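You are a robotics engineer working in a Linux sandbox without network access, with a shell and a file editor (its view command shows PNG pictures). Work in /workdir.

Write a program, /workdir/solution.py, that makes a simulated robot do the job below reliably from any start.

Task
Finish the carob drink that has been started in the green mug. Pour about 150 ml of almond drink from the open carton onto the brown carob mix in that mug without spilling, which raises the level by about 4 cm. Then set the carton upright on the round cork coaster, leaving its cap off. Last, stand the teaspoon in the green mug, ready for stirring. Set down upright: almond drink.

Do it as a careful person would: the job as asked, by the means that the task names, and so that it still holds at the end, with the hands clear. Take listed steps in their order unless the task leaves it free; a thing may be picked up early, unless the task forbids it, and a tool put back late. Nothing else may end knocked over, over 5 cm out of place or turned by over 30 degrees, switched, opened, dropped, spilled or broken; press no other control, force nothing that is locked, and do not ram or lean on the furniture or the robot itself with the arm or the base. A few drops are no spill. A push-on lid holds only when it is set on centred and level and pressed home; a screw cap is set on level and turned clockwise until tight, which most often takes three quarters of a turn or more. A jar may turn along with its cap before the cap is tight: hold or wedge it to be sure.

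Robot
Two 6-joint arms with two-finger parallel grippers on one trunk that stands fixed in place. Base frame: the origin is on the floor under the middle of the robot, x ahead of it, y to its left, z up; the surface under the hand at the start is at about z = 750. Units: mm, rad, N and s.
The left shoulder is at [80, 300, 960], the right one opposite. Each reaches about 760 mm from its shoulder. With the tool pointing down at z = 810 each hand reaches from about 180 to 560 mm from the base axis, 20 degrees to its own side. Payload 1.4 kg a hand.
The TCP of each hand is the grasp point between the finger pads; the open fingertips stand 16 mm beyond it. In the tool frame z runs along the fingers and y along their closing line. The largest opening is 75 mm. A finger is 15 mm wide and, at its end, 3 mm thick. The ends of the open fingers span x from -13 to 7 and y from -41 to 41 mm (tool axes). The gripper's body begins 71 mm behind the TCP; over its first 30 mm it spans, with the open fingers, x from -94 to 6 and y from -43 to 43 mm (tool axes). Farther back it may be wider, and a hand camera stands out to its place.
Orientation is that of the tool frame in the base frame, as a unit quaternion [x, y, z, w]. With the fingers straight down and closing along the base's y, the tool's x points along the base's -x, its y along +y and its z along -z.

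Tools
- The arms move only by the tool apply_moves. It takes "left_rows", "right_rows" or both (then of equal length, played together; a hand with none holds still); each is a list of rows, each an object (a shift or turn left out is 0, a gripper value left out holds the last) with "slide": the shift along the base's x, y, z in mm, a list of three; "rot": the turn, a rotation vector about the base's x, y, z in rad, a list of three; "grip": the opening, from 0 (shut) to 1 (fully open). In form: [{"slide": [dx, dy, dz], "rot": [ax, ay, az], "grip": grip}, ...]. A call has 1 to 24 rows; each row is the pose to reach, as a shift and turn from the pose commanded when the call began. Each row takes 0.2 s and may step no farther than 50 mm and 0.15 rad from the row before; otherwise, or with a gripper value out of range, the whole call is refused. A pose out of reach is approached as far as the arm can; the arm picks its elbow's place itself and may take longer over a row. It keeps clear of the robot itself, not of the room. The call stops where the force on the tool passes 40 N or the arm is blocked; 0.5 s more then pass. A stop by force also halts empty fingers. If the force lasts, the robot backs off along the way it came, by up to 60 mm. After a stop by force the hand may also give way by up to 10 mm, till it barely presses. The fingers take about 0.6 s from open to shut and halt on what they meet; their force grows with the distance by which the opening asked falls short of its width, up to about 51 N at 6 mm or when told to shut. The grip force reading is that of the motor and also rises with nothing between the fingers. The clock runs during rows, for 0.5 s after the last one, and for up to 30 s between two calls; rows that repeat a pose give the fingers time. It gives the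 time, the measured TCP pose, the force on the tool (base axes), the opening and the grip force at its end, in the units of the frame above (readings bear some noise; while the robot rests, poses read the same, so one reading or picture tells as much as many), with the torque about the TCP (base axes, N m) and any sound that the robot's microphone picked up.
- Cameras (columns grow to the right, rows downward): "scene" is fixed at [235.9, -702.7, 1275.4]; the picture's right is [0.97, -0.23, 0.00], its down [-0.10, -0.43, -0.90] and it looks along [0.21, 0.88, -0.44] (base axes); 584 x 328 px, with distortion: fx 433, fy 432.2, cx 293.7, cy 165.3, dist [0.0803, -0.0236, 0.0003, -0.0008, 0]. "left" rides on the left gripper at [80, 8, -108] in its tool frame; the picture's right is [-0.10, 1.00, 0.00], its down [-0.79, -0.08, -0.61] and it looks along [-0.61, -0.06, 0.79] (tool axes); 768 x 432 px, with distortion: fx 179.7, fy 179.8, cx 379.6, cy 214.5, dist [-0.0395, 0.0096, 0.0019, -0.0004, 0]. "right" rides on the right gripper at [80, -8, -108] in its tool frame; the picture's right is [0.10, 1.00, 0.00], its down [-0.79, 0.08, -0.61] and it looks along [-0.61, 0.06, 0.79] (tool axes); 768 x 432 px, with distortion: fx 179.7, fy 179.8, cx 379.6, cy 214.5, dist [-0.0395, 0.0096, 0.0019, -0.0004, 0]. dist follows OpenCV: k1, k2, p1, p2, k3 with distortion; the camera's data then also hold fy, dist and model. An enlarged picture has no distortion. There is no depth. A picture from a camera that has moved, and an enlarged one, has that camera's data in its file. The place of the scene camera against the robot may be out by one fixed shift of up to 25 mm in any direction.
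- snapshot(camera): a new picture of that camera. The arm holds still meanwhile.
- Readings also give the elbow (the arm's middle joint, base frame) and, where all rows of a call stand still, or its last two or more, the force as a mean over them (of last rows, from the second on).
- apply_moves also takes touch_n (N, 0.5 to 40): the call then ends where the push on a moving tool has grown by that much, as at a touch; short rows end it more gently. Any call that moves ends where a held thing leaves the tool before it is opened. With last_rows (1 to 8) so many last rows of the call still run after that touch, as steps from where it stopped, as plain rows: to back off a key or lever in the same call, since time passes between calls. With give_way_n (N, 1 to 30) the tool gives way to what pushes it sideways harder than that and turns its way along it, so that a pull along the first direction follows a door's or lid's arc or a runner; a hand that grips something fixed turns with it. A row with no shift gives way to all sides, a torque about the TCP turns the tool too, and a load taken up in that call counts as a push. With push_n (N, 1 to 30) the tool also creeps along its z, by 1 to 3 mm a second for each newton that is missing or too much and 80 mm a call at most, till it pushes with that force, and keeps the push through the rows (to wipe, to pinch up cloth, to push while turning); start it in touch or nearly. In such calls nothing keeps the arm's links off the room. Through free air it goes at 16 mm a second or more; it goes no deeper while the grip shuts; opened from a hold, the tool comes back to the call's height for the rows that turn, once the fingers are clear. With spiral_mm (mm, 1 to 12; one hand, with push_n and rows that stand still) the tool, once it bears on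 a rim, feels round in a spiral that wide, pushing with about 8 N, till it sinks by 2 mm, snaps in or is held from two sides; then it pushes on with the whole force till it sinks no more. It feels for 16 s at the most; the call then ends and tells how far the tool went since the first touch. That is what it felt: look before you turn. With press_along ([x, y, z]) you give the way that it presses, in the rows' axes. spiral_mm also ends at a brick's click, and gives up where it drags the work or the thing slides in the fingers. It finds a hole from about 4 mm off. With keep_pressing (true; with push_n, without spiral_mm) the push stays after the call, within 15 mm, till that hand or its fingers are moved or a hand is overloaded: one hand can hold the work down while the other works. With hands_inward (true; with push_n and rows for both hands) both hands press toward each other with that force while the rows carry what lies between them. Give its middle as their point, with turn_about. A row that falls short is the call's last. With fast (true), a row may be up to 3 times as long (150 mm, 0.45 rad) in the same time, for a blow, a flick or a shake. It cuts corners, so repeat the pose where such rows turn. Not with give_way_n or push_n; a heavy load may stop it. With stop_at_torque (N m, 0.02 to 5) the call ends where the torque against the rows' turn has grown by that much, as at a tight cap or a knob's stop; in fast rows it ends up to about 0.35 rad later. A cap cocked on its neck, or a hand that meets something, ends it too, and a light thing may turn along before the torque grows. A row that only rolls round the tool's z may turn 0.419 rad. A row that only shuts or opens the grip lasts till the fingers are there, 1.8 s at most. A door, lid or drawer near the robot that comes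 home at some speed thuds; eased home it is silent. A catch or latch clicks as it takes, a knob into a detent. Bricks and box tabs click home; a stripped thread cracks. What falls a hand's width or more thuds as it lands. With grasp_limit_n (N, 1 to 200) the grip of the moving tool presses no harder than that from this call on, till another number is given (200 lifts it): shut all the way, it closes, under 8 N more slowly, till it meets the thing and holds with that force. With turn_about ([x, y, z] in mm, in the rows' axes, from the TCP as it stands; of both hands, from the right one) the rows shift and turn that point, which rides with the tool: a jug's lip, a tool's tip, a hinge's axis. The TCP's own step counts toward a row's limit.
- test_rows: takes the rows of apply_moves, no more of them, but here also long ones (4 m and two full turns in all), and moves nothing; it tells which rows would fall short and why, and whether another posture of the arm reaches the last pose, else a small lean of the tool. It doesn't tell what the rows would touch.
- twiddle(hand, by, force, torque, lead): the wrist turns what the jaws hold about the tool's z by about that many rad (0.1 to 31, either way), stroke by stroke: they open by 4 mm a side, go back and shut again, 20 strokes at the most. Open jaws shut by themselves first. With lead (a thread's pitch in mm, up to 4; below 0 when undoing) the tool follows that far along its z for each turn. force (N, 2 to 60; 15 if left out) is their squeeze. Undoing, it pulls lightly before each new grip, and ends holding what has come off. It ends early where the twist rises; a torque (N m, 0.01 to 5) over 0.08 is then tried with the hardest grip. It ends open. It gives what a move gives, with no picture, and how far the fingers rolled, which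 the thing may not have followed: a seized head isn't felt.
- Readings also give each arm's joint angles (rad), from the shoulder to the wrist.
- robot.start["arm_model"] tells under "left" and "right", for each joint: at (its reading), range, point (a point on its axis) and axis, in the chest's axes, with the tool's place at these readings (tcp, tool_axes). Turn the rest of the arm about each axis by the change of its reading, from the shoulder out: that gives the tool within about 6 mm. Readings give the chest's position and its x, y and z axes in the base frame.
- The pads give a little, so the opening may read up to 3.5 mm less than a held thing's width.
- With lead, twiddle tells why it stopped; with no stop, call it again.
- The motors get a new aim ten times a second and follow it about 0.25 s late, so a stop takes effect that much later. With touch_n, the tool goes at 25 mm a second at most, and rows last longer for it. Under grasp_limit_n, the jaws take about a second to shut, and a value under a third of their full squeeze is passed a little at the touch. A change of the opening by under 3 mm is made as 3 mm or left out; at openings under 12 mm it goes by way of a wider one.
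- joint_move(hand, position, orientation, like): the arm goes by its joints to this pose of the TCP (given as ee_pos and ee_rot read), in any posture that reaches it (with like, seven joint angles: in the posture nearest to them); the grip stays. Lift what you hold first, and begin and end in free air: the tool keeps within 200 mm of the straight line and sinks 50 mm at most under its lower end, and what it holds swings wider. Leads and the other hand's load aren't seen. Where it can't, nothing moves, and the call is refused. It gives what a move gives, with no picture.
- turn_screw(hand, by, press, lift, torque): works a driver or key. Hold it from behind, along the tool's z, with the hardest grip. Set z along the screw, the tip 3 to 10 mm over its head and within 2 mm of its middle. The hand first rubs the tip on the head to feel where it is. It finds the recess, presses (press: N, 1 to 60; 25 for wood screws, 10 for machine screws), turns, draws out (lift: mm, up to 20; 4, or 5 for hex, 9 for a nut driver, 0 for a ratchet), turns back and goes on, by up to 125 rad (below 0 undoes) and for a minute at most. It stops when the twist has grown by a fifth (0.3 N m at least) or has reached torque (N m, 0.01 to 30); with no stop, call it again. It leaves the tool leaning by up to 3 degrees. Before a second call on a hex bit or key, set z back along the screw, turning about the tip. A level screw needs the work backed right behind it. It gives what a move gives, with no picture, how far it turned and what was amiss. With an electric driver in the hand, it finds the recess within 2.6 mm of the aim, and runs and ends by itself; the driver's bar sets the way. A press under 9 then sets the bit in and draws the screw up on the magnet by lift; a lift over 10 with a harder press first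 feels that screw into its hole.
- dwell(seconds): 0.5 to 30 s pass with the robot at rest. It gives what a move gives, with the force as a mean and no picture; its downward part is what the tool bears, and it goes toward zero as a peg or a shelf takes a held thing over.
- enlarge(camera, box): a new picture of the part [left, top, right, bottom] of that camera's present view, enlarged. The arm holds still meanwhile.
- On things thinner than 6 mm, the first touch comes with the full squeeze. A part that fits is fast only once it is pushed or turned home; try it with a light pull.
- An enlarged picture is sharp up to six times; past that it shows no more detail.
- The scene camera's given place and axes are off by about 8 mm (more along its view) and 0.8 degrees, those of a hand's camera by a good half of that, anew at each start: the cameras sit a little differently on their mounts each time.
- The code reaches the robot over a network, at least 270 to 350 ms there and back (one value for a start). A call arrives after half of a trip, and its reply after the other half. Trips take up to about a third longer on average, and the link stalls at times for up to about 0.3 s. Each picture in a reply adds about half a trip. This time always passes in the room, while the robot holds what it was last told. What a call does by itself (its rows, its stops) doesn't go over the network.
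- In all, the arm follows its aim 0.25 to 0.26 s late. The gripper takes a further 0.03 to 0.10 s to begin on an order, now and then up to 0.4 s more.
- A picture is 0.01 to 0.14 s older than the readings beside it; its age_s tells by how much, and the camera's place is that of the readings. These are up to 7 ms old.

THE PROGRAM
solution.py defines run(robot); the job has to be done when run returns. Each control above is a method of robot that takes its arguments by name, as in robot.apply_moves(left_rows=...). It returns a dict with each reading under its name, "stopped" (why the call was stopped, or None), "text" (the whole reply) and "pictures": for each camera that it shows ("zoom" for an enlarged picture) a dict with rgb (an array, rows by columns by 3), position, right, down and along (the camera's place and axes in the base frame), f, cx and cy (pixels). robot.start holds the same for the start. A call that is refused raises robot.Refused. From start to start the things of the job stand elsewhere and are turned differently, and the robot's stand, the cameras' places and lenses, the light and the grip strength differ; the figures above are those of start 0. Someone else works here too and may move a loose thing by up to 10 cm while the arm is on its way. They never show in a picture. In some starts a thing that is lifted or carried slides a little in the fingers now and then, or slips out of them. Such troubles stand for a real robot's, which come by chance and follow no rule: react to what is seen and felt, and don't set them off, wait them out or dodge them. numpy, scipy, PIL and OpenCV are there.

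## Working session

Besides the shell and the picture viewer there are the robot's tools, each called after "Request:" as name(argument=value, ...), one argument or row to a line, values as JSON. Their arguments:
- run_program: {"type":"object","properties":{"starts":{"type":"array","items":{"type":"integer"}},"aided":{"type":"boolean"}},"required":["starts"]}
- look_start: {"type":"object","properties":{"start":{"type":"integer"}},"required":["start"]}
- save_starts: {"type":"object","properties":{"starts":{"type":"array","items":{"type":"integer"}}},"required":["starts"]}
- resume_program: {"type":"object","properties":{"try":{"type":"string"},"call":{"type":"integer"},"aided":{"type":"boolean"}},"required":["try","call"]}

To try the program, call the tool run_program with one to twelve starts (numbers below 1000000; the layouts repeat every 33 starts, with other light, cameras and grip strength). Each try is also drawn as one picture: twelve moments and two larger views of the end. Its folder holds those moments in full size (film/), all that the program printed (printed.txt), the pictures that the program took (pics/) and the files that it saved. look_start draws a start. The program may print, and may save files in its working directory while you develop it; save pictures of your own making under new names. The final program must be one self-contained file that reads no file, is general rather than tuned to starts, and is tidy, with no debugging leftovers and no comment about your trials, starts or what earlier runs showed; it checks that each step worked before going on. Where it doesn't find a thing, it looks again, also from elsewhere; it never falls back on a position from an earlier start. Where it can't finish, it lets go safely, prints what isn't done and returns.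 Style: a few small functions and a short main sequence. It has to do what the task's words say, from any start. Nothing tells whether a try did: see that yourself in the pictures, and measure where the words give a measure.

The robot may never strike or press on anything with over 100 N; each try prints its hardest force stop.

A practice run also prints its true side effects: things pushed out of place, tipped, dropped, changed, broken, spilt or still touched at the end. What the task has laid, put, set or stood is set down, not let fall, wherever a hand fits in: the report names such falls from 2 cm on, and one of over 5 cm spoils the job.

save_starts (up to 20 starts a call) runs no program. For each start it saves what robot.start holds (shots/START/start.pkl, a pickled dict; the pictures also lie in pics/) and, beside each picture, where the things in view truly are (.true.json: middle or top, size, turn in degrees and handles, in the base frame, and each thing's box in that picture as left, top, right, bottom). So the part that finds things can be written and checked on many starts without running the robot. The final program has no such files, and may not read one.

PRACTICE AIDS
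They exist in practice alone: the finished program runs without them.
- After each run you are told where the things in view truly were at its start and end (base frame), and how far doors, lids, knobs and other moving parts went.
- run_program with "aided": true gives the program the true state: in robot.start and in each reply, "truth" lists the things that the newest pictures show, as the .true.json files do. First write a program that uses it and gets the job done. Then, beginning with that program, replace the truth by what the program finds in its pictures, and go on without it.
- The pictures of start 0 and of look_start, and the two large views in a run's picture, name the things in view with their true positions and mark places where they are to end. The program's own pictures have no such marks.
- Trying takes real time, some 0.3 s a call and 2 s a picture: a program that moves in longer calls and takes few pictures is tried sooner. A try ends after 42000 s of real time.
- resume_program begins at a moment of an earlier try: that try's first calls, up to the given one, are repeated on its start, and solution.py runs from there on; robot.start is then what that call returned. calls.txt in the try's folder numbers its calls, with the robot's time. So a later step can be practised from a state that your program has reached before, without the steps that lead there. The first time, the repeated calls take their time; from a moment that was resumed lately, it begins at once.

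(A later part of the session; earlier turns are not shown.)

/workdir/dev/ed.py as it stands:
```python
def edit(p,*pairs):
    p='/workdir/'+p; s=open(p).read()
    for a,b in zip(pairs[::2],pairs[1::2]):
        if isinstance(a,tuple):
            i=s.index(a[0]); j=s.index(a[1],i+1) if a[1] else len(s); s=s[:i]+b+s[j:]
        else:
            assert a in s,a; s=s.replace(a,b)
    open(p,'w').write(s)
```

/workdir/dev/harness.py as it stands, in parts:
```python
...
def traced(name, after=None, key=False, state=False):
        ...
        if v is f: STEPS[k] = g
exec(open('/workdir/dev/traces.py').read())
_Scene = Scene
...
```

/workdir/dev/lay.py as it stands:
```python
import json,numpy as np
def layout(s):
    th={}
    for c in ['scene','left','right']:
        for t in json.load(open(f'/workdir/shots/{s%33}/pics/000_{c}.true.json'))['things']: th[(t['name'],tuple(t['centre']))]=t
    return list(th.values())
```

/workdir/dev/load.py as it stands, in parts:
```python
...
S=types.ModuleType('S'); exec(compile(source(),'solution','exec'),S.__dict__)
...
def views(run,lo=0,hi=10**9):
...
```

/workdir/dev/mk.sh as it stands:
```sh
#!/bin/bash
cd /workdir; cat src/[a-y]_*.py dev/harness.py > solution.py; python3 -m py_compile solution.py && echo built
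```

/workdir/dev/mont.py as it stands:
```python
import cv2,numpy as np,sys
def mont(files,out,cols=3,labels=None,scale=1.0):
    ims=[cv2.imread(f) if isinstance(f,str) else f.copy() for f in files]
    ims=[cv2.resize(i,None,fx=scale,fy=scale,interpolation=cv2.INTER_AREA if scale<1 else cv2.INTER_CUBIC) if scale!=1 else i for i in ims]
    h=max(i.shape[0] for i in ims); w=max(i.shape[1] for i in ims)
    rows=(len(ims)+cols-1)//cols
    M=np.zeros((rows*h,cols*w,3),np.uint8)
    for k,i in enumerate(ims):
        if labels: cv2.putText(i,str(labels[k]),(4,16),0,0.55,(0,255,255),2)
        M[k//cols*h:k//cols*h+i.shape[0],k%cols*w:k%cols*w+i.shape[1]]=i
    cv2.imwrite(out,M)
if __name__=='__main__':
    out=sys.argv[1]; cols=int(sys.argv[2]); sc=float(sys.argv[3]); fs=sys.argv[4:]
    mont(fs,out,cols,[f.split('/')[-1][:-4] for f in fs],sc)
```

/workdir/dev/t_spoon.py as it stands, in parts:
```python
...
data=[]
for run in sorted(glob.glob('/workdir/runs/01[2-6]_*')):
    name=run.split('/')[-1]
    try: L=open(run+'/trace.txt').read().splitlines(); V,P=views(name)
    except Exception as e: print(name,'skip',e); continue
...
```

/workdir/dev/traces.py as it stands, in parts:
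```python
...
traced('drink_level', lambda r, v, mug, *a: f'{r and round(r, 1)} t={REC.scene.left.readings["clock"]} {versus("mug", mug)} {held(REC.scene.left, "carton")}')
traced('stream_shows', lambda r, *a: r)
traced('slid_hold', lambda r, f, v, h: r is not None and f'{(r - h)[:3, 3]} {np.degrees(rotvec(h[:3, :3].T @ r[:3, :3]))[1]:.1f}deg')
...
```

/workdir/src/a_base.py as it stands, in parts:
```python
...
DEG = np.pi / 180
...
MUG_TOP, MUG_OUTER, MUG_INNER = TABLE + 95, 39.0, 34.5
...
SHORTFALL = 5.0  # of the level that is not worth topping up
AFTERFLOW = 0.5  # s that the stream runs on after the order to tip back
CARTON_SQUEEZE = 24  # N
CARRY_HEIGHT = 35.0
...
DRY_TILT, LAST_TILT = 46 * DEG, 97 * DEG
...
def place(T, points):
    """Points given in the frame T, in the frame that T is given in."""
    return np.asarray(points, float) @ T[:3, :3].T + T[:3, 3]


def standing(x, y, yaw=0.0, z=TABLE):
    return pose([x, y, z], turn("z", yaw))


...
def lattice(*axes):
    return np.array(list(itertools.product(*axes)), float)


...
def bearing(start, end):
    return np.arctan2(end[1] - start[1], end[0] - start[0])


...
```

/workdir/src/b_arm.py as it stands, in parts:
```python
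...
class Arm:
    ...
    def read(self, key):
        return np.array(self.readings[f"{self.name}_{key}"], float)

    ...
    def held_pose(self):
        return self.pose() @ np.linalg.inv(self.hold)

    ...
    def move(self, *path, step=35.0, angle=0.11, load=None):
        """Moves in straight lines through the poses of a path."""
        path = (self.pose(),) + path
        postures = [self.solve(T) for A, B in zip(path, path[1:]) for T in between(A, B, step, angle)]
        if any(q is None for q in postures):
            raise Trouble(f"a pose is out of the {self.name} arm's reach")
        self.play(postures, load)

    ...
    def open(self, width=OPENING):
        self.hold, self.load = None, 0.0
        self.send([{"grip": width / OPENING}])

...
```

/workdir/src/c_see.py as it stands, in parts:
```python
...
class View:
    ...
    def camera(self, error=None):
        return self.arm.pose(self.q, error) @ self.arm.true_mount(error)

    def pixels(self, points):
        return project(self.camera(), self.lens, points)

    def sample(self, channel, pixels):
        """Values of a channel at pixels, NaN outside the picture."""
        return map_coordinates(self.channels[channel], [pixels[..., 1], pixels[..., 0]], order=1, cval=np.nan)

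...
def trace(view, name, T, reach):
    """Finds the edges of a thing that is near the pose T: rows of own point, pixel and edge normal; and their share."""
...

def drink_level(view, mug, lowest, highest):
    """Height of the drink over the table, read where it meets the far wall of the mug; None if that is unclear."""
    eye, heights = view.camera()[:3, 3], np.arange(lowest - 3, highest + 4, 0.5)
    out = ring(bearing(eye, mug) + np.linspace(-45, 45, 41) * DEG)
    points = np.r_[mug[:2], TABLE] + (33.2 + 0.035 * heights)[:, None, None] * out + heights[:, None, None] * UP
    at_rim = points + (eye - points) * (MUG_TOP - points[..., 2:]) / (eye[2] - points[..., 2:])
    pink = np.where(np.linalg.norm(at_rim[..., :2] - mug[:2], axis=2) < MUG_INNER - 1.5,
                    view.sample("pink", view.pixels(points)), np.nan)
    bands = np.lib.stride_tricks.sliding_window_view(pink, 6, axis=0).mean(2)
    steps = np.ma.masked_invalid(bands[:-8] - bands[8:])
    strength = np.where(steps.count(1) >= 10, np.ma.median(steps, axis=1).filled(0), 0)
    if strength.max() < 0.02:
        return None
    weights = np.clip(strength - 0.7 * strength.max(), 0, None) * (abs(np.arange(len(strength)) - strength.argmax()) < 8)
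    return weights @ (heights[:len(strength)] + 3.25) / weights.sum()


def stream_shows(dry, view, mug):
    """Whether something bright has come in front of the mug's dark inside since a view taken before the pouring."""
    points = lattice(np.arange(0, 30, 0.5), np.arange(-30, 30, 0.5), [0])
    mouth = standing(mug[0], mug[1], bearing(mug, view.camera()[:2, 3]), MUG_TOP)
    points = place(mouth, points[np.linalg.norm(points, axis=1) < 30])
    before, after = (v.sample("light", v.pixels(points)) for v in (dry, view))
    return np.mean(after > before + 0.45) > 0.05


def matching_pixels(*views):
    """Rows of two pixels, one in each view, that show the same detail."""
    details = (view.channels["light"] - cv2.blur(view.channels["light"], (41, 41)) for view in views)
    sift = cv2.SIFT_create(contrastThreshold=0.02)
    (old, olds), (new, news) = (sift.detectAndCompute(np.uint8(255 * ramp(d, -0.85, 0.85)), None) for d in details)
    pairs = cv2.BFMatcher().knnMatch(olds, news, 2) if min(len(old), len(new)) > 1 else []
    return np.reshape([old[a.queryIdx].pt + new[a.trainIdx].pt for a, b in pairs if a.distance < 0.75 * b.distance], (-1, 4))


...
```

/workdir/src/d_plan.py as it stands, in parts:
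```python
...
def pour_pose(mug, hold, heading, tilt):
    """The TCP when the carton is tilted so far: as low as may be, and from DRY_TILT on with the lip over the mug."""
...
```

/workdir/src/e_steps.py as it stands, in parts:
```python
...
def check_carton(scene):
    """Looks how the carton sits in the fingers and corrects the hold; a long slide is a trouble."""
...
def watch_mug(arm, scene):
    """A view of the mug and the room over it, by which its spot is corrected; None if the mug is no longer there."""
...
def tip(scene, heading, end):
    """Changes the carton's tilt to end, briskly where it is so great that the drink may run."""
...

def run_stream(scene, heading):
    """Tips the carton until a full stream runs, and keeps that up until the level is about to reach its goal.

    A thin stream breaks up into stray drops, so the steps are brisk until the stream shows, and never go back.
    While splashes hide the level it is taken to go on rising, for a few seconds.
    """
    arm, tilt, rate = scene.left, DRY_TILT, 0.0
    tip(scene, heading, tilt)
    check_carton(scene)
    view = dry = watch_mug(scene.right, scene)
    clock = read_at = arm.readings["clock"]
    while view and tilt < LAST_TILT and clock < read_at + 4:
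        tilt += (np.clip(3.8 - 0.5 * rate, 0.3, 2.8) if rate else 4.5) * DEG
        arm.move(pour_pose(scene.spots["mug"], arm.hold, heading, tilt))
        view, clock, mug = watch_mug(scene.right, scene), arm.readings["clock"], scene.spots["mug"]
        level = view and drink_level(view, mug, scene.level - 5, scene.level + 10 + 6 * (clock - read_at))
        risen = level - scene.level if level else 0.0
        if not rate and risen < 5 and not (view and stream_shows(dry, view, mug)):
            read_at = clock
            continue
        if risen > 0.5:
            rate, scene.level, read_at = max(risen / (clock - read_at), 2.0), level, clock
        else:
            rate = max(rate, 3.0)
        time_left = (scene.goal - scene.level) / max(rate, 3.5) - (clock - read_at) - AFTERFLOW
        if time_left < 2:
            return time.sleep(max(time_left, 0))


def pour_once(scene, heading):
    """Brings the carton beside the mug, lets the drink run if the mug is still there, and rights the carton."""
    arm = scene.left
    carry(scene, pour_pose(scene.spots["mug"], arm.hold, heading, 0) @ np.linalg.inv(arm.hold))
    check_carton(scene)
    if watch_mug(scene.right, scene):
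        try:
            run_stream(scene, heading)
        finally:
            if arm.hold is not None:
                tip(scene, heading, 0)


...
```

```bash
cd /workdir/dev; cat > t_lev.py <<'EOF'
from load import *
from mont import mont
import cv2
ims=[];lab=[]
for name,ns in (('016_start53',[61,63,65,67,69,71,73,76]),('016_start46',[64,66,68,71,98,100,102,105]),('016_start11',[81,83,85,87,90,117,119,122]),('016_start62',[249,251,253,256,279,281,283,286])):
    V,P=views(name,ns[0],ns[-1])
    for n in ns:
        v=V[n]; mug=v.p.spots['mug']; c=v.pixels(np.r_[mug[:2],840]); r=v.lens['f']*50/np.linalg.norm(v.camera()[:3,3]-np.r_[mug[:2],840])
        im=cv2.getRectSubPix(v.lens['rgb'][...,::-1].copy(),(int(2*r),int(2*r)),tuple(map(float,c))); ims.append(cv2.resize(im[::-1,::-1],(195,195),interpolation=cv2.INTER_AREA)); lab.append(f'{name[9:]}/{n}')
print(r)
mont(ims,'m.png',8,lab,1.0)
EOF
python3 t_lev.py
```

```text
73.23565975758669
```

View /workdir/dev/m.png

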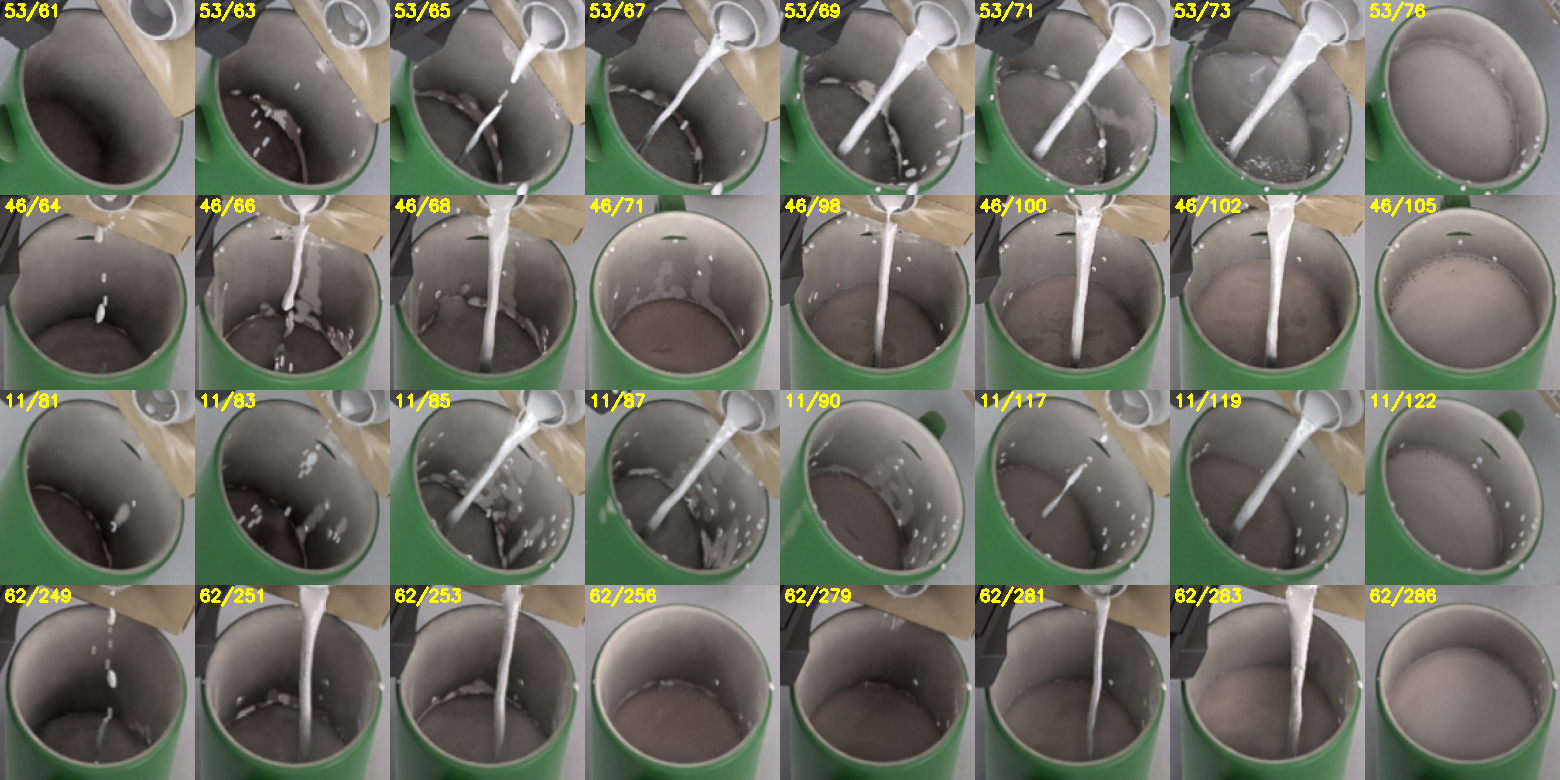

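```bash
cd /workdir/dev; cat > t_str.py <<'EOF'
from load import *
import pickle,re
out=[]
for run in sorted(glob.glob('/workdir/runs/01[2-6]_*')):
    name=run.split('/')[-1]; L=open(run+'/trace.txt').read().splitlines()
    rows=[(int(l[1:l.index(']')]),l) for l in L if 'drink_level' in l]
    if not rows: continue
    V,P=views(name,rows[0][0]-3,rows[-1][0])
    for n,l in rows:
        if n not in V or V[n].p.arms['left'].hold is None: continue
        v=V[n]; mug=v.p.spots['mug']; tilt=np.degrees(np.arccos(v.p.arms['left'].held_pose()[2,2]))
        u,w=np.meshgrid(np.arange(-30,30,0.5),np.arange(-30,30,0.25),indexing='ij')
        pts=S.place(S.standing(mug[0],mug[1],S.bearing(mug,v.camera()[:2,3]),S.MUG_TOP),np.dstack([u,w,0*u]))
        m=re.search(r'drink_level (\S+) t=(\S+)',l)
        out.append((name,n,tilt,float(m[2]),m[1],v.sample('light',v.pixels(pts)),v.sample('pink',v.pixels(pts))))
pickle.dump(out,open('streams.pkl','wb')); print(len(out))
EOF
python3 t_str.py; cat > t_str2.py <<'EOF'
import pickle,numpy as np,cv2
from mont import mont
D=pickle.load(open('streams.pkl','rb')); ims=[];lab=[]
u,w=np.meshgrid(np.arange(-30,30,0.5),np.arange(-30,30,0.25),indexing='ij')
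for name,n,tilt,t,lev,li,pk in D:
    if tilt<56: dry=li
    if tilt>76:
        top=li-cv2.morphologyEx(li,cv2.MORPH_OPEN,np.ones((1,57)))
        im=np.vstack([np.exp(li),255*np.clip(top,0,1)])
        ims.append(cv2.resize(cv2.cvtColor(np.uint8(np.clip(im,0,255)),cv2.COLOR_GRAY2BGR),(110,220),interpolation=cv2.INTER_AREA)); lab.append(f'{name[9:]}/{n} {tilt:.0f}')
print(len(ims)); mont(ims[-70:],'m.png',14,lab[-70:],1.0)
EOF
python3 t_str2.py
```

```text
131
46
```

View /workdir/dev/m.png

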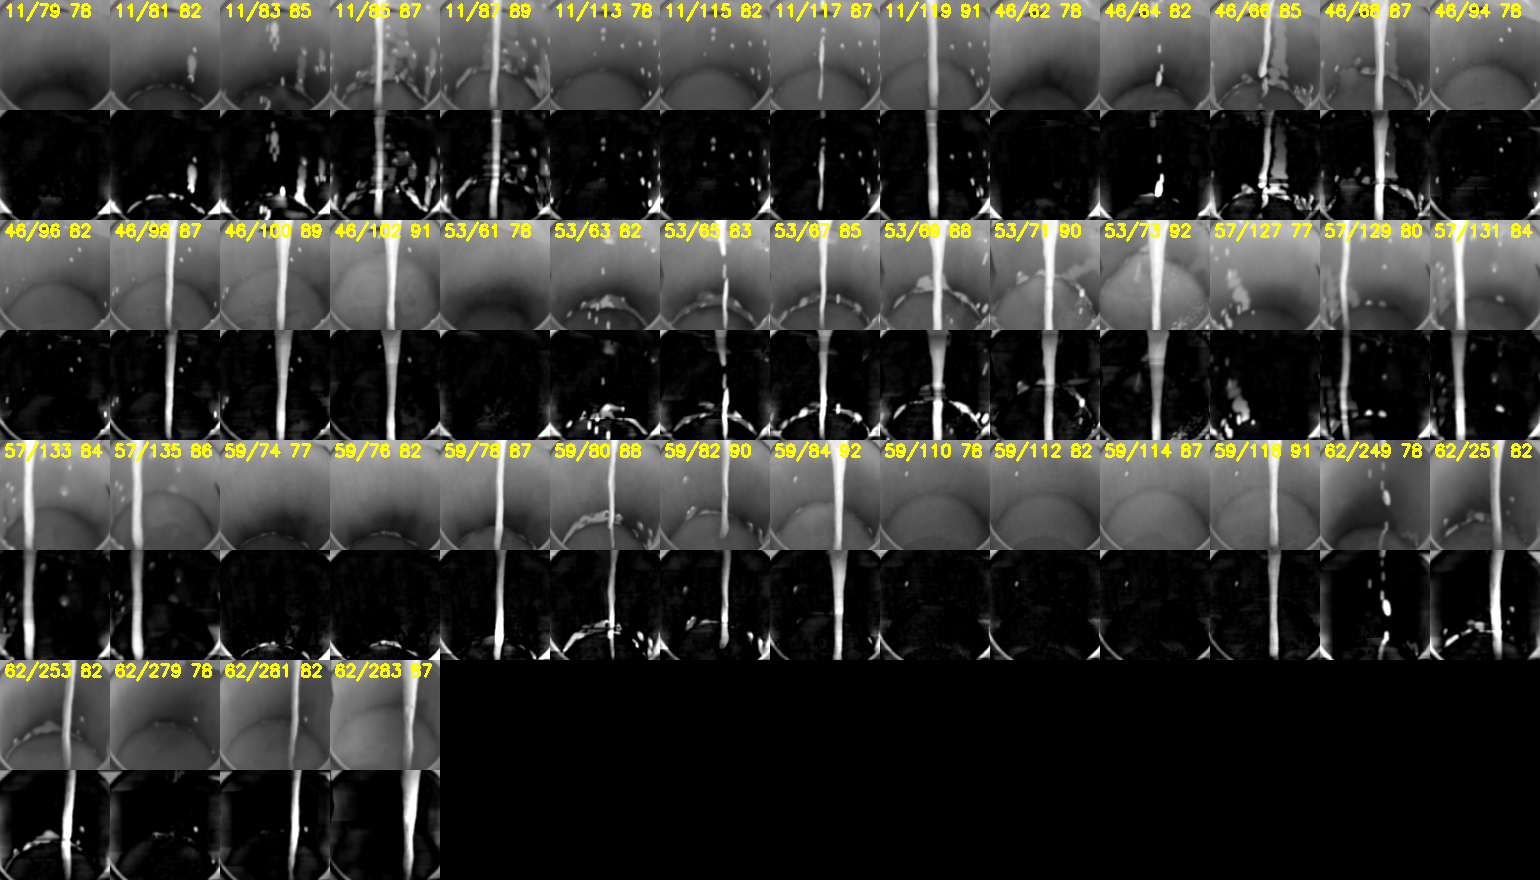

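```bash
cd /workdir/dev; cat > t_str2.py <<'EOF'
import pickle,numpy as np,cv2
D=pickle.load(open('streams.pkl','rb'))
o=[]
for name,n,tilt,t,lev,li,pk in D:
    b=np.exp(li[30:90,16:-16]); b=b/cv2.morphologyEx(b,cv2.MORPH_OPEN,np.ones((1,57)))-1
    # row-wise
    prof=np.percentile(b,35,axis=0); peak=prof.max(); k=prof.argmax()
    near=b[:,max(k-24,0):k+25]; rows=(near>np.maximum(near.max(1,keepdims=True)/2,0.2)).sum(1)*0.25
    if tilt>70 or tilt<10: o.append(f'{name[9:]}/{n} {tilt:.1f} t{t:.1f} L{lev} pk {peak:.2f} w {(prof>max(peak/2,0.2)).sum()*0.25:.1f} rw {np.median(rows):.1f} at {k*0.25-26:.0f}')
    else: assert peak<0.15,(name,n,peak)
for i in range(0,len(o),2): print(''.join(f'{x:62}' for x in o[i:i+2]))
EOF
python3 t_str2.py
```

```text
Traceback (most recent call last):
  File "/workdir/dev/t_str2.py", line 10, in <module>
    else: assert peak<0.15,(name,n,peak)
                 ^^^^^^^^^
AssertionError: ('016_start62', 237, np.float32(0.20491758))
```

```bash
cd /workdir/dev; sed -i 's/else: assert peak<0.15,(name,n,peak)/elif peak>0.12: o.append(f"!! {name} {n} {peak:.2f} at {k*0.25-26}")/' t_str2.py; python3 t_str2.py
```

```text
11/59 0.7 t108.6 L22.5 pk 0.07 w 0.0 rw 0.0 at 26             11/77 73.5 t134.1 L22.6 pk 0.06 w 0.0 rw 0.0 at 26            
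11/79 77.6 t135.7 L22.9 pk 0.06 w 0.0 rw 0.0 at 26            11/81 82.5 t137.7 L25.8 pk 0.09 w 0.0 rw 1.8 at 16            
11/83 84.5 t139.3 L25.2 pk 0.18 w 0.0 rw 2.4 at 15            11/85 87.4 t140.9 LNone pk 1.15 w 3.2 rw 3.2 at -3            
11/87 89.5 t142.6 LNone pk 1.17 w 3.2 rw 3.5 at 0             11/90 1.1 t148.8 L39.3 pk 0.15 w 0.0 rw 1.2 at 26             
11/93 1.3 t148.8 L39.6 pk 0.11 w 0.0 rw 0.0 at -26            !! 016_start11 101 0.13 at 25.75                              
11/111 73.2 t169.4 L40.6 pk 0.07 w 0.0 rw 0.0 at 26           11/113 77.7 t171.0 L40.6 pk 0.09 w 0.0 rw 0.0 at 26           
11/115 81.9 t172.6 L41.2 pk 0.12 w 0.0 rw 0.0 at 26           11/117 86.8 t174.2 L42.7 pk 0.75 w 1.5 rw 1.8 at -2           
11/119 91.3 t175.7 L50.3 pk 1.11 w 4.0 rw 4.2 at -0           11/122 0.9 t183.2 L60.1 pk 0.07 w 0.0 rw 0.0 at 26            
46/41 0.8 t78.2 L22.4 pk 0.05 w 0.0 rw 0.0 at 22              46/60 73.0 t105.2 L24.5 pk 0.05 w 0.0 rw 0.0 at -23           
46/62 77.9 t106.8 L23.8 pk 0.04 w 0.0 rw 0.0 at -23           46/64 81.9 t108.3 LNone pk 0.04 w 0.0 rw 0.0 at 23            
46/66 84.5 t109.9 LNone pk 1.13 w 2.2 rw 3.2 at 0             46/68 87.1 t111.5 LNone pk 1.44 w 4.5 rw 4.0 at 3             
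46/71 1.9 t117.5 L39.8 pk 0.14 w 0.0 rw 2.0 at 10             46/74 1.8 t117.5 L39.5 pk 0.13 w 0.0 rw 1.8 at 8              
46/92 73.1 t137.4 L40.0 pk 0.07 w 0.0 rw 0.0 at 26            46/94 78.1 t139.0 L39.7 pk 0.07 w 0.0 rw 0.0 at 24            
46/96 81.9 t140.5 L40.6 pk 0.04 w 0.0 rw 0.0 at 21            46/98 86.7 t142.1 L44.3 pk 1.41 w 3.5 rw 3.5 at 3             
46/100 88.6 t143.7 L51.4 pk 1.17 w 3.8 rw 4.0 at 4            46/102 90.9 t145.3 L62.9 pk 1.02 w 3.5 rw 3.8 at 4            
46/105 1.5 t151.3 L67.1 pk 0.01 w 0.0 rw 0.0 at -4            50/41 0.8 t76.6 L21.4 pk 0.20 w 0.0 rw 0.2 at -26             
50/68 2.2 t122.0 L23.1 pk 0.26 w 3.0 rw 2.2 at 26             53/41 0.9 t80.0 L23.6 pk 0.12 w 0.0 rw 0.0 at 26              
53/59 73.1 t105.7 L22.2 pk 0.06 w 0.0 rw 0.0 at 26            53/61 77.8 t107.4 L23.8 pk 0.05 w 0.0 rw 0.0 at 25            
53/63 82.2 t109.0 L31.2 pk 0.05 w 0.0 rw 0.0 at 26            53/65 83.4 t110.8 L30.8 pk 0.78 w 1.5 rw 2.0 at 5             
53/67 84.7 t112.4 L33.7 pk 1.26 w 3.0 rw 3.0 at -1            53/69 88.1 t114.2 LNone pk 1.19 w 4.8 rw 4.5 at 2             
53/71 89.6 t115.9 LNone pk 1.11 w 4.0 rw 4.5 at 2             53/73 92.5 t117.6 LNone pk 0.75 w 4.8 rw 5.8 at 1             
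53/76 0.6 t124.1 L71.6 pk 0.01 w 0.0 rw 0.0 at -4             57/54 5.1 t99.0 L23.7 pk 0.05 w 0.0 rw 0.0 at 26              
57/107 2.5 t197.2 L24.4 pk 0.06 w 0.0 rw 0.0 at 26            57/125 73.3 t221.8 L24.2 pk 0.08 w 0.0 rw 0.0 at 26           
57/127 77.4 t223.5 L25.5 pk 0.06 w 0.0 rw 0.0 at 25           57/129 80.4 t225.3 L27.8 pk 0.91 w 2.8 rw 3.2 at -17          
57/131 83.6 t226.8 L35.3 pk 1.00 w 4.0 rw 4.2 at -14          57/133 84.3 t228.4 L42.5 pk 1.05 w 4.2 rw 4.4 at -15          
57/135 86.0 t230.0 L54.2 pk 1.07 w 4.2 rw 4.2 at -15          57/138 1.4 t236.9 L62.6 pk 0.05 w 0.0 rw 0.0 at 26            
59/54 0.4 t96.8 L22.5 pk 0.10 w 0.0 rw 0.0 at 26              59/72 73.4 t118.7 L22.4 pk 0.08 w 0.0 rw 0.0 at 26            
59/74 77.5 t120.2 L23.3 pk 0.07 w 0.0 rw 0.0 at 26            59/76 82.3 t121.7 L25.1 pk 0.08 w 0.0 rw 0.0 at 26            
59/78 86.9 t123.2 L29.1 pk 1.26 w 3.2 rw 3.2 at 3             59/80 88.4 t124.7 LNone pk 1.13 w 2.8 rw 2.8 at 3             
59/82 89.6 t126.2 LNone pk 1.32 w 2.5 rw 2.8 at 6             59/84 91.6 t127.7 LNone pk 1.35 w 4.2 rw 4.2 at 8             
59/87 1.1 t133.6 L50.3 pk 0.10 w 0.0 rw 0.0 at 26             59/90 1.1 t133.6 L50.0 pk 0.11 w 0.0 rw 0.0 at 25             
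59/108 73.3 t152.7 L50.3 pk 0.09 w 0.0 rw 0.0 at 26           59/110 77.8 t154.2 L50.0 pk 0.05 w 0.0 rw 0.0 at 26           
59/112 82.0 t155.7 L50.5 pk 0.07 w 0.0 rw 0.0 at 26           59/114 86.8 t157.4 L51.9 pk 0.03 w 0.0 rw 0.0 at 24           
59/116 91.3 t158.9 L54.0 pk 1.13 w 3.2 rw 3.5 at 5            59/119 1.0 t166.7 L62.5 pk 0.02 w 0.0 rw 0.0 at -2            
62/229 0.6 t384.5 L22.9 pk 0.20 w 0.2 rw 0.8 at -26           !! 016_start62 237 0.20 at -26.0                              
!! 016_start62 239 0.19 at -26.0                              !! 016_start62 241 0.17 at -26.0                              
!! 016_start62 243 0.18 at -26.0                              !! 016_start62 245 0.20 at -26.0                              
62/247 73.2 t409.0 L25.4 pk 0.21 w 0.2 rw 0.5 at -26          62/249 78.0 t410.7 LNone pk 0.21 w 0.2 rw 0.9 at -26          
62/251 82.1 t412.5 L36.7 pk 2.40 w 3.5 rw 3.8 at 7            62/253 82.0 t414.1 LNone pk 2.24 w 3.5 rw 3.5 at 7            
62/256 0.8 t421.3 L44.5 pk 0.24 w 1.8 rw 2.2 at 26            62/259 1.9 t421.3 L43.8 pk 0.24 w 1.8 rw 1.2 at -26           
!! 016_start62 267 0.27 at -26.0                              !! 016_start62 269 0.24 at -26.0                              
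!! 016_start62 271 0.23 at -26.0                              !! 016_start62 273 0.30 at 25.75                              
!! 016_start62 275 0.25 at 25.75                              62/277 73.0 t441.6 L44.4 pk 0.25 w 3.8 rw 1.6 at -26          
62/279 78.0 t443.3 L44.6 pk 0.27 w 3.5 rw 1.8 at -26          62/281 82.0 t444.9 L47.1 pk 2.01 w 3.2 rw 2.9 at 12           
62/283 86.9 t446.6 L56.6 pk 1.95 w 3.2 rw 3.4 at 14           62/286 1.0 t453.1 L67.7 pk 0.02 w 0.0 rw 0.0 at -12           
67/41 2.7 t79.2 L22.0 pk 0.06 w 0.0 rw 0.0 at 26              67/89 6.7 t159.4 L22.9 pk 0.09 w 0.0 rw 0.0 at -26            
```

```bash
cd /workdir/dev; cat > e1.py <<'EOF'
from ed import edit
edit('src/c_see.py', ('def stream_shows', 'def matching_pixels'), '''def stream_width(view, mug):
    """The width of the stream, a bright bar across the mug's mouth; 0 if there is none, or only drops."""
    mouth = standing(mug[0], mug[1], bearing(mug, view.camera()[:2, 3]), MUG_TOP)
    points = place(mouth, lattice(np.arange(-15, 15, 0.5), np.arange(-26, 26, 0.25), [0])).reshape(60, -1, 3)
    light = np.exp(view.sample("light", view.pixels(points)))
    excess = light / cv2.morphologyEx(light, cv2.MORPH_OPEN, np.ones((1, 57))) - 1
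    profile = np.percentile(cv2.dilate(excess, np.ones((1, 21))), 25, axis=0)
    if not profile.max() > 0.5:
        return 0.0
    near = excess[:, abs(np.arange(len(profile)) - profile.argmax()) < 30]
    return 0.25 * np.median(np.sum(near > near.max(1, keepdims=True) / 2, axis=1))


''')
edit('src/a_base.py', '''AFTERFLOW = 0.5  # s that the stream runs on after the order to tip back
''', '''FLOW = 0.42  # mm/s that the level rises under a stream 1 mm wide; it goes with the square of the width
LOOK_TIME, STEP_TIME, AFTERFLOW = 0.6, 1.0, 0.8  # s for a picture, for a change of tilt and until a stream has stopped
''')
edit('src/e_steps.py', ('def run_stream', 'def pour_once'), '''def run_stream(scene, heading):
    """Tips the carton until a full stream runs, and keeps that up until the level is about to reach its goal.

    A thin stream breaks up into stray drops, so the steps are brisk until it is full, and never go back.
    While splashes hide the level it is reckoned from the stream's width, on the safe side.
    """
    arm, tilt, level, width, rate = scene.left, DRY_TILT, scene.level, 0.0, 0.0
    tip(scene, heading, tilt)
    check_carton(scene)
    for _ in range(50):
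        passed, step = LOOK_TIME, np.interp(width, [1.5, 3.8], [4.5, 0]) * DEG
        if step > 0.8 * DEG and scene.goal - level > 2.5 * rate:
            tilt, passed = tilt + step, LOOK_TIME + STEP_TIME
            if tilt > LAST_TILT:
                return
            arm.move(pour_pose(scene.spots["mug"], arm.hold, heading, tilt))
        view = watch_mug(scene.right, scene)
        if view is None:
            return
        width = stream_width(view, scene.spots["mug"])
        rate = FLOW * width ** 2
        level = (drink_level(view, scene.spots["mug"], scene.level - 5, level + rate * passed + 10)
                 or level + 1.4 * (rate or 6) * passed)
        if scene.goal - level < max(rate * AFTERFLOW, 2.5):
            return


''')
edit('dev/traces.py', "traced('stream_shows', lambda r, *a: r)", "traced('stream_width', lambda r, *a: r)\ntraced('read_level', lambda r, sc: f'{r} {sc.level and round(sc.level, 1)} goal {sc.goal and round(sc.goal, 1)}', key=True)")
EOF
python3 e1.py; cat > t_str2.py <<'EOF'
import pickle,numpy as np,cv2
D=pickle.load(open('streams.pkl','rb'))
o=[];m=0
for name,n,tilt,t,lev,li,pk in D:
    light=np.exp(li[30:90,16:-16]); excess = light / cv2.morphologyEx(light, cv2.MORPH_OPEN, np.ones((1, 57))) - 1
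    profile = np.percentile(cv2.dilate(excess, np.ones((1, 21))), 25, axis=0)
    near = excess[:, abs(np.arange(len(profile)) - profile.argmax()) < 30]
    w=0.25 * np.median(np.sum(near > near.max(1, keepdims=True) / 2, axis=1))
    if profile.max()>0.2: o.append(f'{name[9:]}/{n} {tilt:.0f} pk {profile.max():.2f} w {w:.1f}')
for i in range(0,len(o),5): print(''.join(f'{x:28}' for x in o[i:i+5]))
EOF
python3 t_str2.py
```

```text
11/85 87 pk 0.92 w 3.2      11/87 89 pk 1.07 w 3.5      11/117 87 pk 0.60 w 2.0     11/119 91 pk 1.02 w 4.2     46/66 85 pk 1.19 w 3.2      
46/68 87 pk 1.39 w 4.0      46/98 87 pk 1.25 w 3.5      46/100 89 pk 1.14 w 4.0     46/102 91 pk 1.01 w 3.8     50/68 2 pk 0.22 w 3.1       
53/65 83 pk 0.76 w 2.1      53/67 85 pk 1.16 w 3.0      53/69 88 pk 1.17 w 4.5      53/71 90 pk 1.07 w 4.5      53/73 92 pk 0.74 w 5.8      
57/129 80 pk 0.90 w 3.2     57/131 84 pk 0.97 w 4.2     57/133 84 pk 1.00 w 4.4     57/135 86 pk 1.05 w 4.2     59/78 87 pk 1.12 w 3.2      
59/80 88 pk 1.08 w 2.8      59/82 90 pk 1.32 w 2.8      59/84 92 pk 1.34 w 4.2      59/116 91 pk 1.10 w 3.5     62/249 78 pk 0.20 w 3.0     
62/251 82 pk 2.19 w 3.8     62/253 82 pk 2.32 w 3.5     62/256 1 pk 0.23 w 3.5      62/259 2 pk 0.23 w 3.0      62/267 50 pk 0.25 w 3.2     
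62/269 55 pk 0.23 w 3.2     62/271 59 pk 0.23 w 3.2     62/273 65 pk 0.25 w 3.6     62/275 68 pk 0.22 w 3.5     62/277 73 pk 0.24 w 3.5     
62/279 78 pk 0.26 w 3.2     62/281 82 pk 1.92 w 2.9     62/283 87 pk 1.91 w 3.4     
```

```bash
cd /workdir; sed -i 's/if not profile.max() > 0.5:/if not profile.max() > 0.42:/' src/c_see.py; ls dev/only.txt 2>/dev/null; sh dev/mk.sh
```

```text
built
```

Request:
run_program(
  starts=[57,67,59,4],
  aided=true,
)

```text
start 57: the program ran to its end; ended at 451 s after 290 calls; force stops 0; side effects: almond carton tipped; picture: runs/027_start57/film.png
truly, at the start (base frame, mm): almond drink carton middle [447.0, 139.0, 851.0], turned 59.0 degrees; mug middle [603.0, -38.0, 797.0], turned 3.0 degrees; coaster middle [588.0, 72.0, 753.0], turned -174.0 degrees; teaspoon middle [428.0, -51.0, 757.0], turned 105.0 degrees; lid middle [400.0, 370.0, 755.0], turned -90.0 degrees; kitchen scale tare button middle [522.0, 491.0, 769.0], slid to -0.0 (shut 0.0, open 2.0); lid middle [685.0, 264.0, 849.0], turned -75.0 degrees; carob jar middle [685.0, 264.0, 801.0], turned -75.0 degrees; small dish middle [685.0, -356.0, 763.0], turned -90.0 degrees; napkin middle [611.0, -526.0, 752.0], its own corners [[539.0, -441.0, 751.0], [536.0, -453.0, 752.0], [544.0, -450.0, 753.0], [546.0, -449.0, 755.0]], 27% lying open; kitchen scale middle [605.0, 550.0, 759.0], turned -87.0 degrees; small dish middle [725.0, 29.0, 763.0], turned -90.0 degrees
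truly, at the end (base frame, mm): almond drink carton middle [661.0, 187.0, 842.0], turned -34.0 degrees; mug middle [603.0, -38.0, 797.0], turned 3.0 degrees; coaster middle [588.0, 71.0, 753.0], turned -174.0 degrees; teaspoon middle [428.0, -51.0, 757.0], turned 105.0 degrees; lid middle [400.0, 370.0, 755.0], turned -90.0 degrees; kitchen scale tare button middle [522.0, 491.0, 769.0], slid to -0.0 (shut 0.0, open 2.0)
truly, parts that move: kitchen scale tare button slides from 0 (shut) to 2 (open) mm: -0 at the start, -0 to -0 on the way, -0 at the end; syrup bottle flip lid turns from 0 (shut) to 150 (open) degrees: -0 at the start, -0 to -0 on the way, -0 at the end
[57] read_level True 23.1 goal 63.1
[87] read_level True 44.1 goal 63.1
[90] read_level True 44.1 goal 63.1
[91] !! stopped stopped in row 3 (left hand): the arm was blocked; the commanded pose is now the measured one
pour_drink: the left arm was stopped: stopped in row 3 (left hand): the arm was blocked; the commanded pose is now the measured one
pour_drink: the carton was not found
pour_drink: the carton was not found
pour_drink: the carton was not found
pour_drink: the carton was not found
Not done: pouring the almond drink, setting the carton on the coaster, standing the spoon in the mug

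start 67: the program ran to its end; ended at 582 s after 364 calls; force stops 1, the hardest at 42 N; side effects: none; picture: runs/027_start67/film.png
truly, at the start (base frame, mm): almond drink carton middle [458.0, 281.0, 851.0], turned 74.0 degrees; mug middle [454.0, -22.0, 797.0], turned -81.0 degrees; coaster middle [587.0, 56.0, 753.0], turned 23.0 degrees; teaspoon middle [406.0, -255.0, 757.0], turned -28.0 degrees; lid middle [450.0, 370.0, 755.0], turned -90.0 degrees; kitchen scale tare button middle [572.0, 491.0, 769.0], slid to -0.0 (shut 0.0, open 2.0); small dish middle [735.0, -341.0, 763.0], turned -90.0 degrees; napkin middle [661.0, -526.0, 752.0], its own corners [[589.0, -441.0, 751.0], [586.0, -453.0, 752.0], [594.0, -450.0, 753.0], [596.0, -449.0, 755.0]], 27% lying open; lid middle [735.0, 279.0, 849.0], turned -75.0 degrees; carob jar middle [735.0, 279.0, 801.0], turned -75.0 degrees; kitchen scale middle [655.0, 550.0, 759.0], turned -87.0 degrees
truly, at the end (base frame, mm): almond drink carton middle [581.0, 56.0, 857.0], turned -34.0 degrees; mug middle [454.0, -22.0, 797.0], turned -81.0 degrees; coaster middle [587.0, 56.0, 753.0], turned 23.0 degrees; teaspoon middle [470.0, 8.0, 820.0], turned -143.0 degrees; lid middle [450.0, 370.0, 755.0], turned -90.0 degrees
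truly, parts that move: kitchen scale tare button slides from 0 (shut) to 2 (open) mm: -0 at the start, -0 to -0 on the way, -0 at the end; syrup bottle flip lid turns from 0 (shut) to 150 (open) degrees: -0 at the start, -0 to -0 on the way, -0 at the end
pour_drink: the carton has slid in the fingers
[51] !! stopped stopped in row 1 (left hand): the force on the tool passed its limit at 42 N (the readings are from after the stop); the commanded pose is now the measured one
let_go: the left arm was stopped: stopped in row 1 (left hand): the force on the tool passed its limit at 42 N (the readings are from after the stop); the commanded pose is now the measured one
[67] read_level True 23.5 goal 63.5
[68] !! stopped stopped in row 19 (left hand): the arm was blocked; the commanded pose is now the measured one
pour_drink: the left arm was stopped: stopped in row 19 (left hand): the arm was blocked; the commanded pose is now the measured one
[88] !! stopped stopped in row 3 (left hand): the arm was blocked; the commanded pose is now the measured one
pour_drink: the left arm was stopped: stopped in row 3 (left hand): the arm was blocked; the commanded pose is now the measured one
[108] !! stopped stopped in row 3 (left hand): the arm was blocked; the commanded pose is now the measured one
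pour_drink: the left arm was stopped: stopped in row 3 (left hand): the arm was blocked; the commanded pose is now the measured one
[131] read_level True 23.5 goal 63.5
[161] read_level True 41.0 goal 63.5
[164] read_level True 40.7 goal 63.5
[193] read_level True 66.5 goal 63.5
[306] !! stopped stopped in row 7 (right hand): the held thing left the tool; the commanded pose is now the measured one
[306] !! heard thud
stand_spoon: the right hand lost what it held
Done: the drink is poured, the carton is on the coaster and the spoon stands in the mug.

start 59: the program ran to its end; ended at 419 s after 276 calls; force stops 0; side effects: none; picture: runs/027_start59/film.png
truly, at the start (base frame, mm): almond drink carton middle [396.0, 131.0, 851.0], turned 69.0 degrees; mug middle [450.0, 18.0, 797.0], turned 175.0 degrees; coaster middle [544.0, 218.0, 753.0], turned -164.0 degrees; teaspoon middle [370.0, -293.0, 757.0], turned 7.0 degrees; lid middle [400.0, 320.0, 755.0], turned -90.0 degrees; kitchen scale tare button middle [522.0, 441.0, 769.0], slid to -0.0 (shut 0.0, open 2.0); lid middle [685.0, 238.0, 849.0], turned -75.0 degrees; carob jar middle [685.0, 238.0, 801.0], turned -75.0 degrees; kitchen scale middle [605.0, 500.0, 759.0], turned -87.0 degrees; small dish middle [685.0, -382.0, 763.0], turned -90.0 degrees; napkin middle [611.0, -576.0, 752.0], its own corners [[539.0, -491.0, 751.0], [536.0, -503.0, 752.0], [544.0, -500.0, 753.0], [546.0, -499.0, 755.0]], 27% lying open; painted mug middle [800.0, -135.0, 801.0], turned -90.0 degrees
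truly, at the end (base frame, mm): almond drink carton middle [545.0, 218.0, 857.0], turned 172.0 degrees; mug middle [450.0, 18.0, 797.0], turned 175.0 degrees; coaster middle [544.0, 218.0, 753.0], turned -165.0 degrees; teaspoon middle [481.0, 35.0, 821.0], turned -147.0 degrees; lid middle [400.0, 320.0, 755.0], turned -90.0 degrees; kitchen scale tare button middle [522.0, 441.0, 769.0], slid to -0.0 (shut 0.0, open 2.0)
truly, parts that move: kitchen scale tare button slides from 0 (shut) to 2 (open) mm: -0 at the start, -0 to -0 on the way, -0 at the end; syrup bottle flip lid turns from 0 (shut) to 150 (open) degrees: -0 at the start, -0 to -0 on the way, -0 at the end
[57] read_level True 22.4 goal 62.4
[86] read_level True 46.1 goal 62.4
[89] read_level True 46.1 goal 62.4
[119] read_level True 68.9 goal 62.4
set_carton_on_coaster: the carton did not come to stand on the coaster
[226] !! stopped stopped in row 3 (right hand): the held thing left the tool; the commanded pose is now the measured one
stand_spoon: the right hand lost what it held
Done: the drink is poured, the carton is on the coaster and the spoon stands in the mug.

start 4: the program ran to its end; ended at 363 s after 225 calls; force stops 0; side effects: none; picture: runs/027_start4/film.png
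truly, at the start (base frame, mm): almond drink carton middle [483.0, 290.0, 851.0], turned 126.0 degrees; mug middle [407.0, -12.0, 797.0], turned -97.0 degrees; coaster middle [450.0, 131.0, 753.0], turned 176.0 degrees; teaspoon middle [250.0, -225.0, 757.0], turned 164.0 degrees; lid middle [350.0, 370.0, 755.0], turned -90.0 degrees; small dish middle [635.0, -345.0, 763.0], turned -90.0 degrees; kitchen scale tare button middle [472.0, 491.0, 769.0], slid to -0.0 (shut 0.0, open 2.0); napkin middle [561.0, -526.0, 752.0], its own corners [[489.0, -441.0, 751.0], [486.0, -453.0, 752.0], [494.0, -450.0, 753.0], [496.0, -449.0, 755.0]], 27% lying open; lid middle [635.0, 275.0, 849.0], turned -75.0 degrees; carob jar middle [635.0, 275.0, 801.0], turned -75.0 degrees; kitchen scale middle [555.0, 550.0, 759.0], turned -87.0 degrees; painted mug middle [750.0, -98.0, 801.0], turned -90.0 degrees
truly, at the end (base frame, mm): almond drink carton middle [449.0, 133.0, 857.0], turned 97.0 degrees; mug middle [407.0, -12.0, 797.0], turned -97.0 degrees; coaster middle [450.0, 131.0, 753.0], turned 176.0 degrees; teaspoon middle [424.0, 20.0, 820.0], turned -122.0 degrees; lid middle [350.0, 370.0, 755.0], turned -90.0 degrees; kitchen scale tare button middle [472.0, 491.0, 769.0], slid to -0.0 (shut 0.0, open 2.0)
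truly, parts that move: kitchen scale tare button slides from 0 (shut) to 2 (open) mm: -0 at the start, -0 to -0 on the way, -0 at the end; syrup bottle flip lid turns from 0 (shut) to 150 (open) degrees: -0 at the start, -0 to -0 on the way, -0 at the end
[44] read_level True 21.8 goal 61.8
[71] read_level True 40.3 goal 61.8
[74] read_level True 39.5 goal 61.8
[101] read_level True 62.7 goal 61.8
set_carton_on_coaster: the carton has slid in the fingers
set_carton_on_coaster: the carton has slid in the fingers
[175] !! right hand out of reach, approached as far as the arm can row 9 (row 9: the arm would meet the robot's body; short by 3.0 mm and 0.0 rad)
[177] !! right hand out of reach, approached as far as the arm can row 1 (row 1: the arm would meet the robot's body; short by 25.0 mm and 0.122 rad)
[190] !! stopped stopped in row 3 (right hand): the held thing left the tool; the commanded pose is now the measured one
stand_spoon: the right hand lost what it held
[198] !! right hand out of reach, approached as far as the arm can row 1 (row 1: the arm would meet the robot's body; short by 7.0 mm and 0.087 rad)
Done: the drink is poured, the carton is on the coaster and the spoon stands in the mug.
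```

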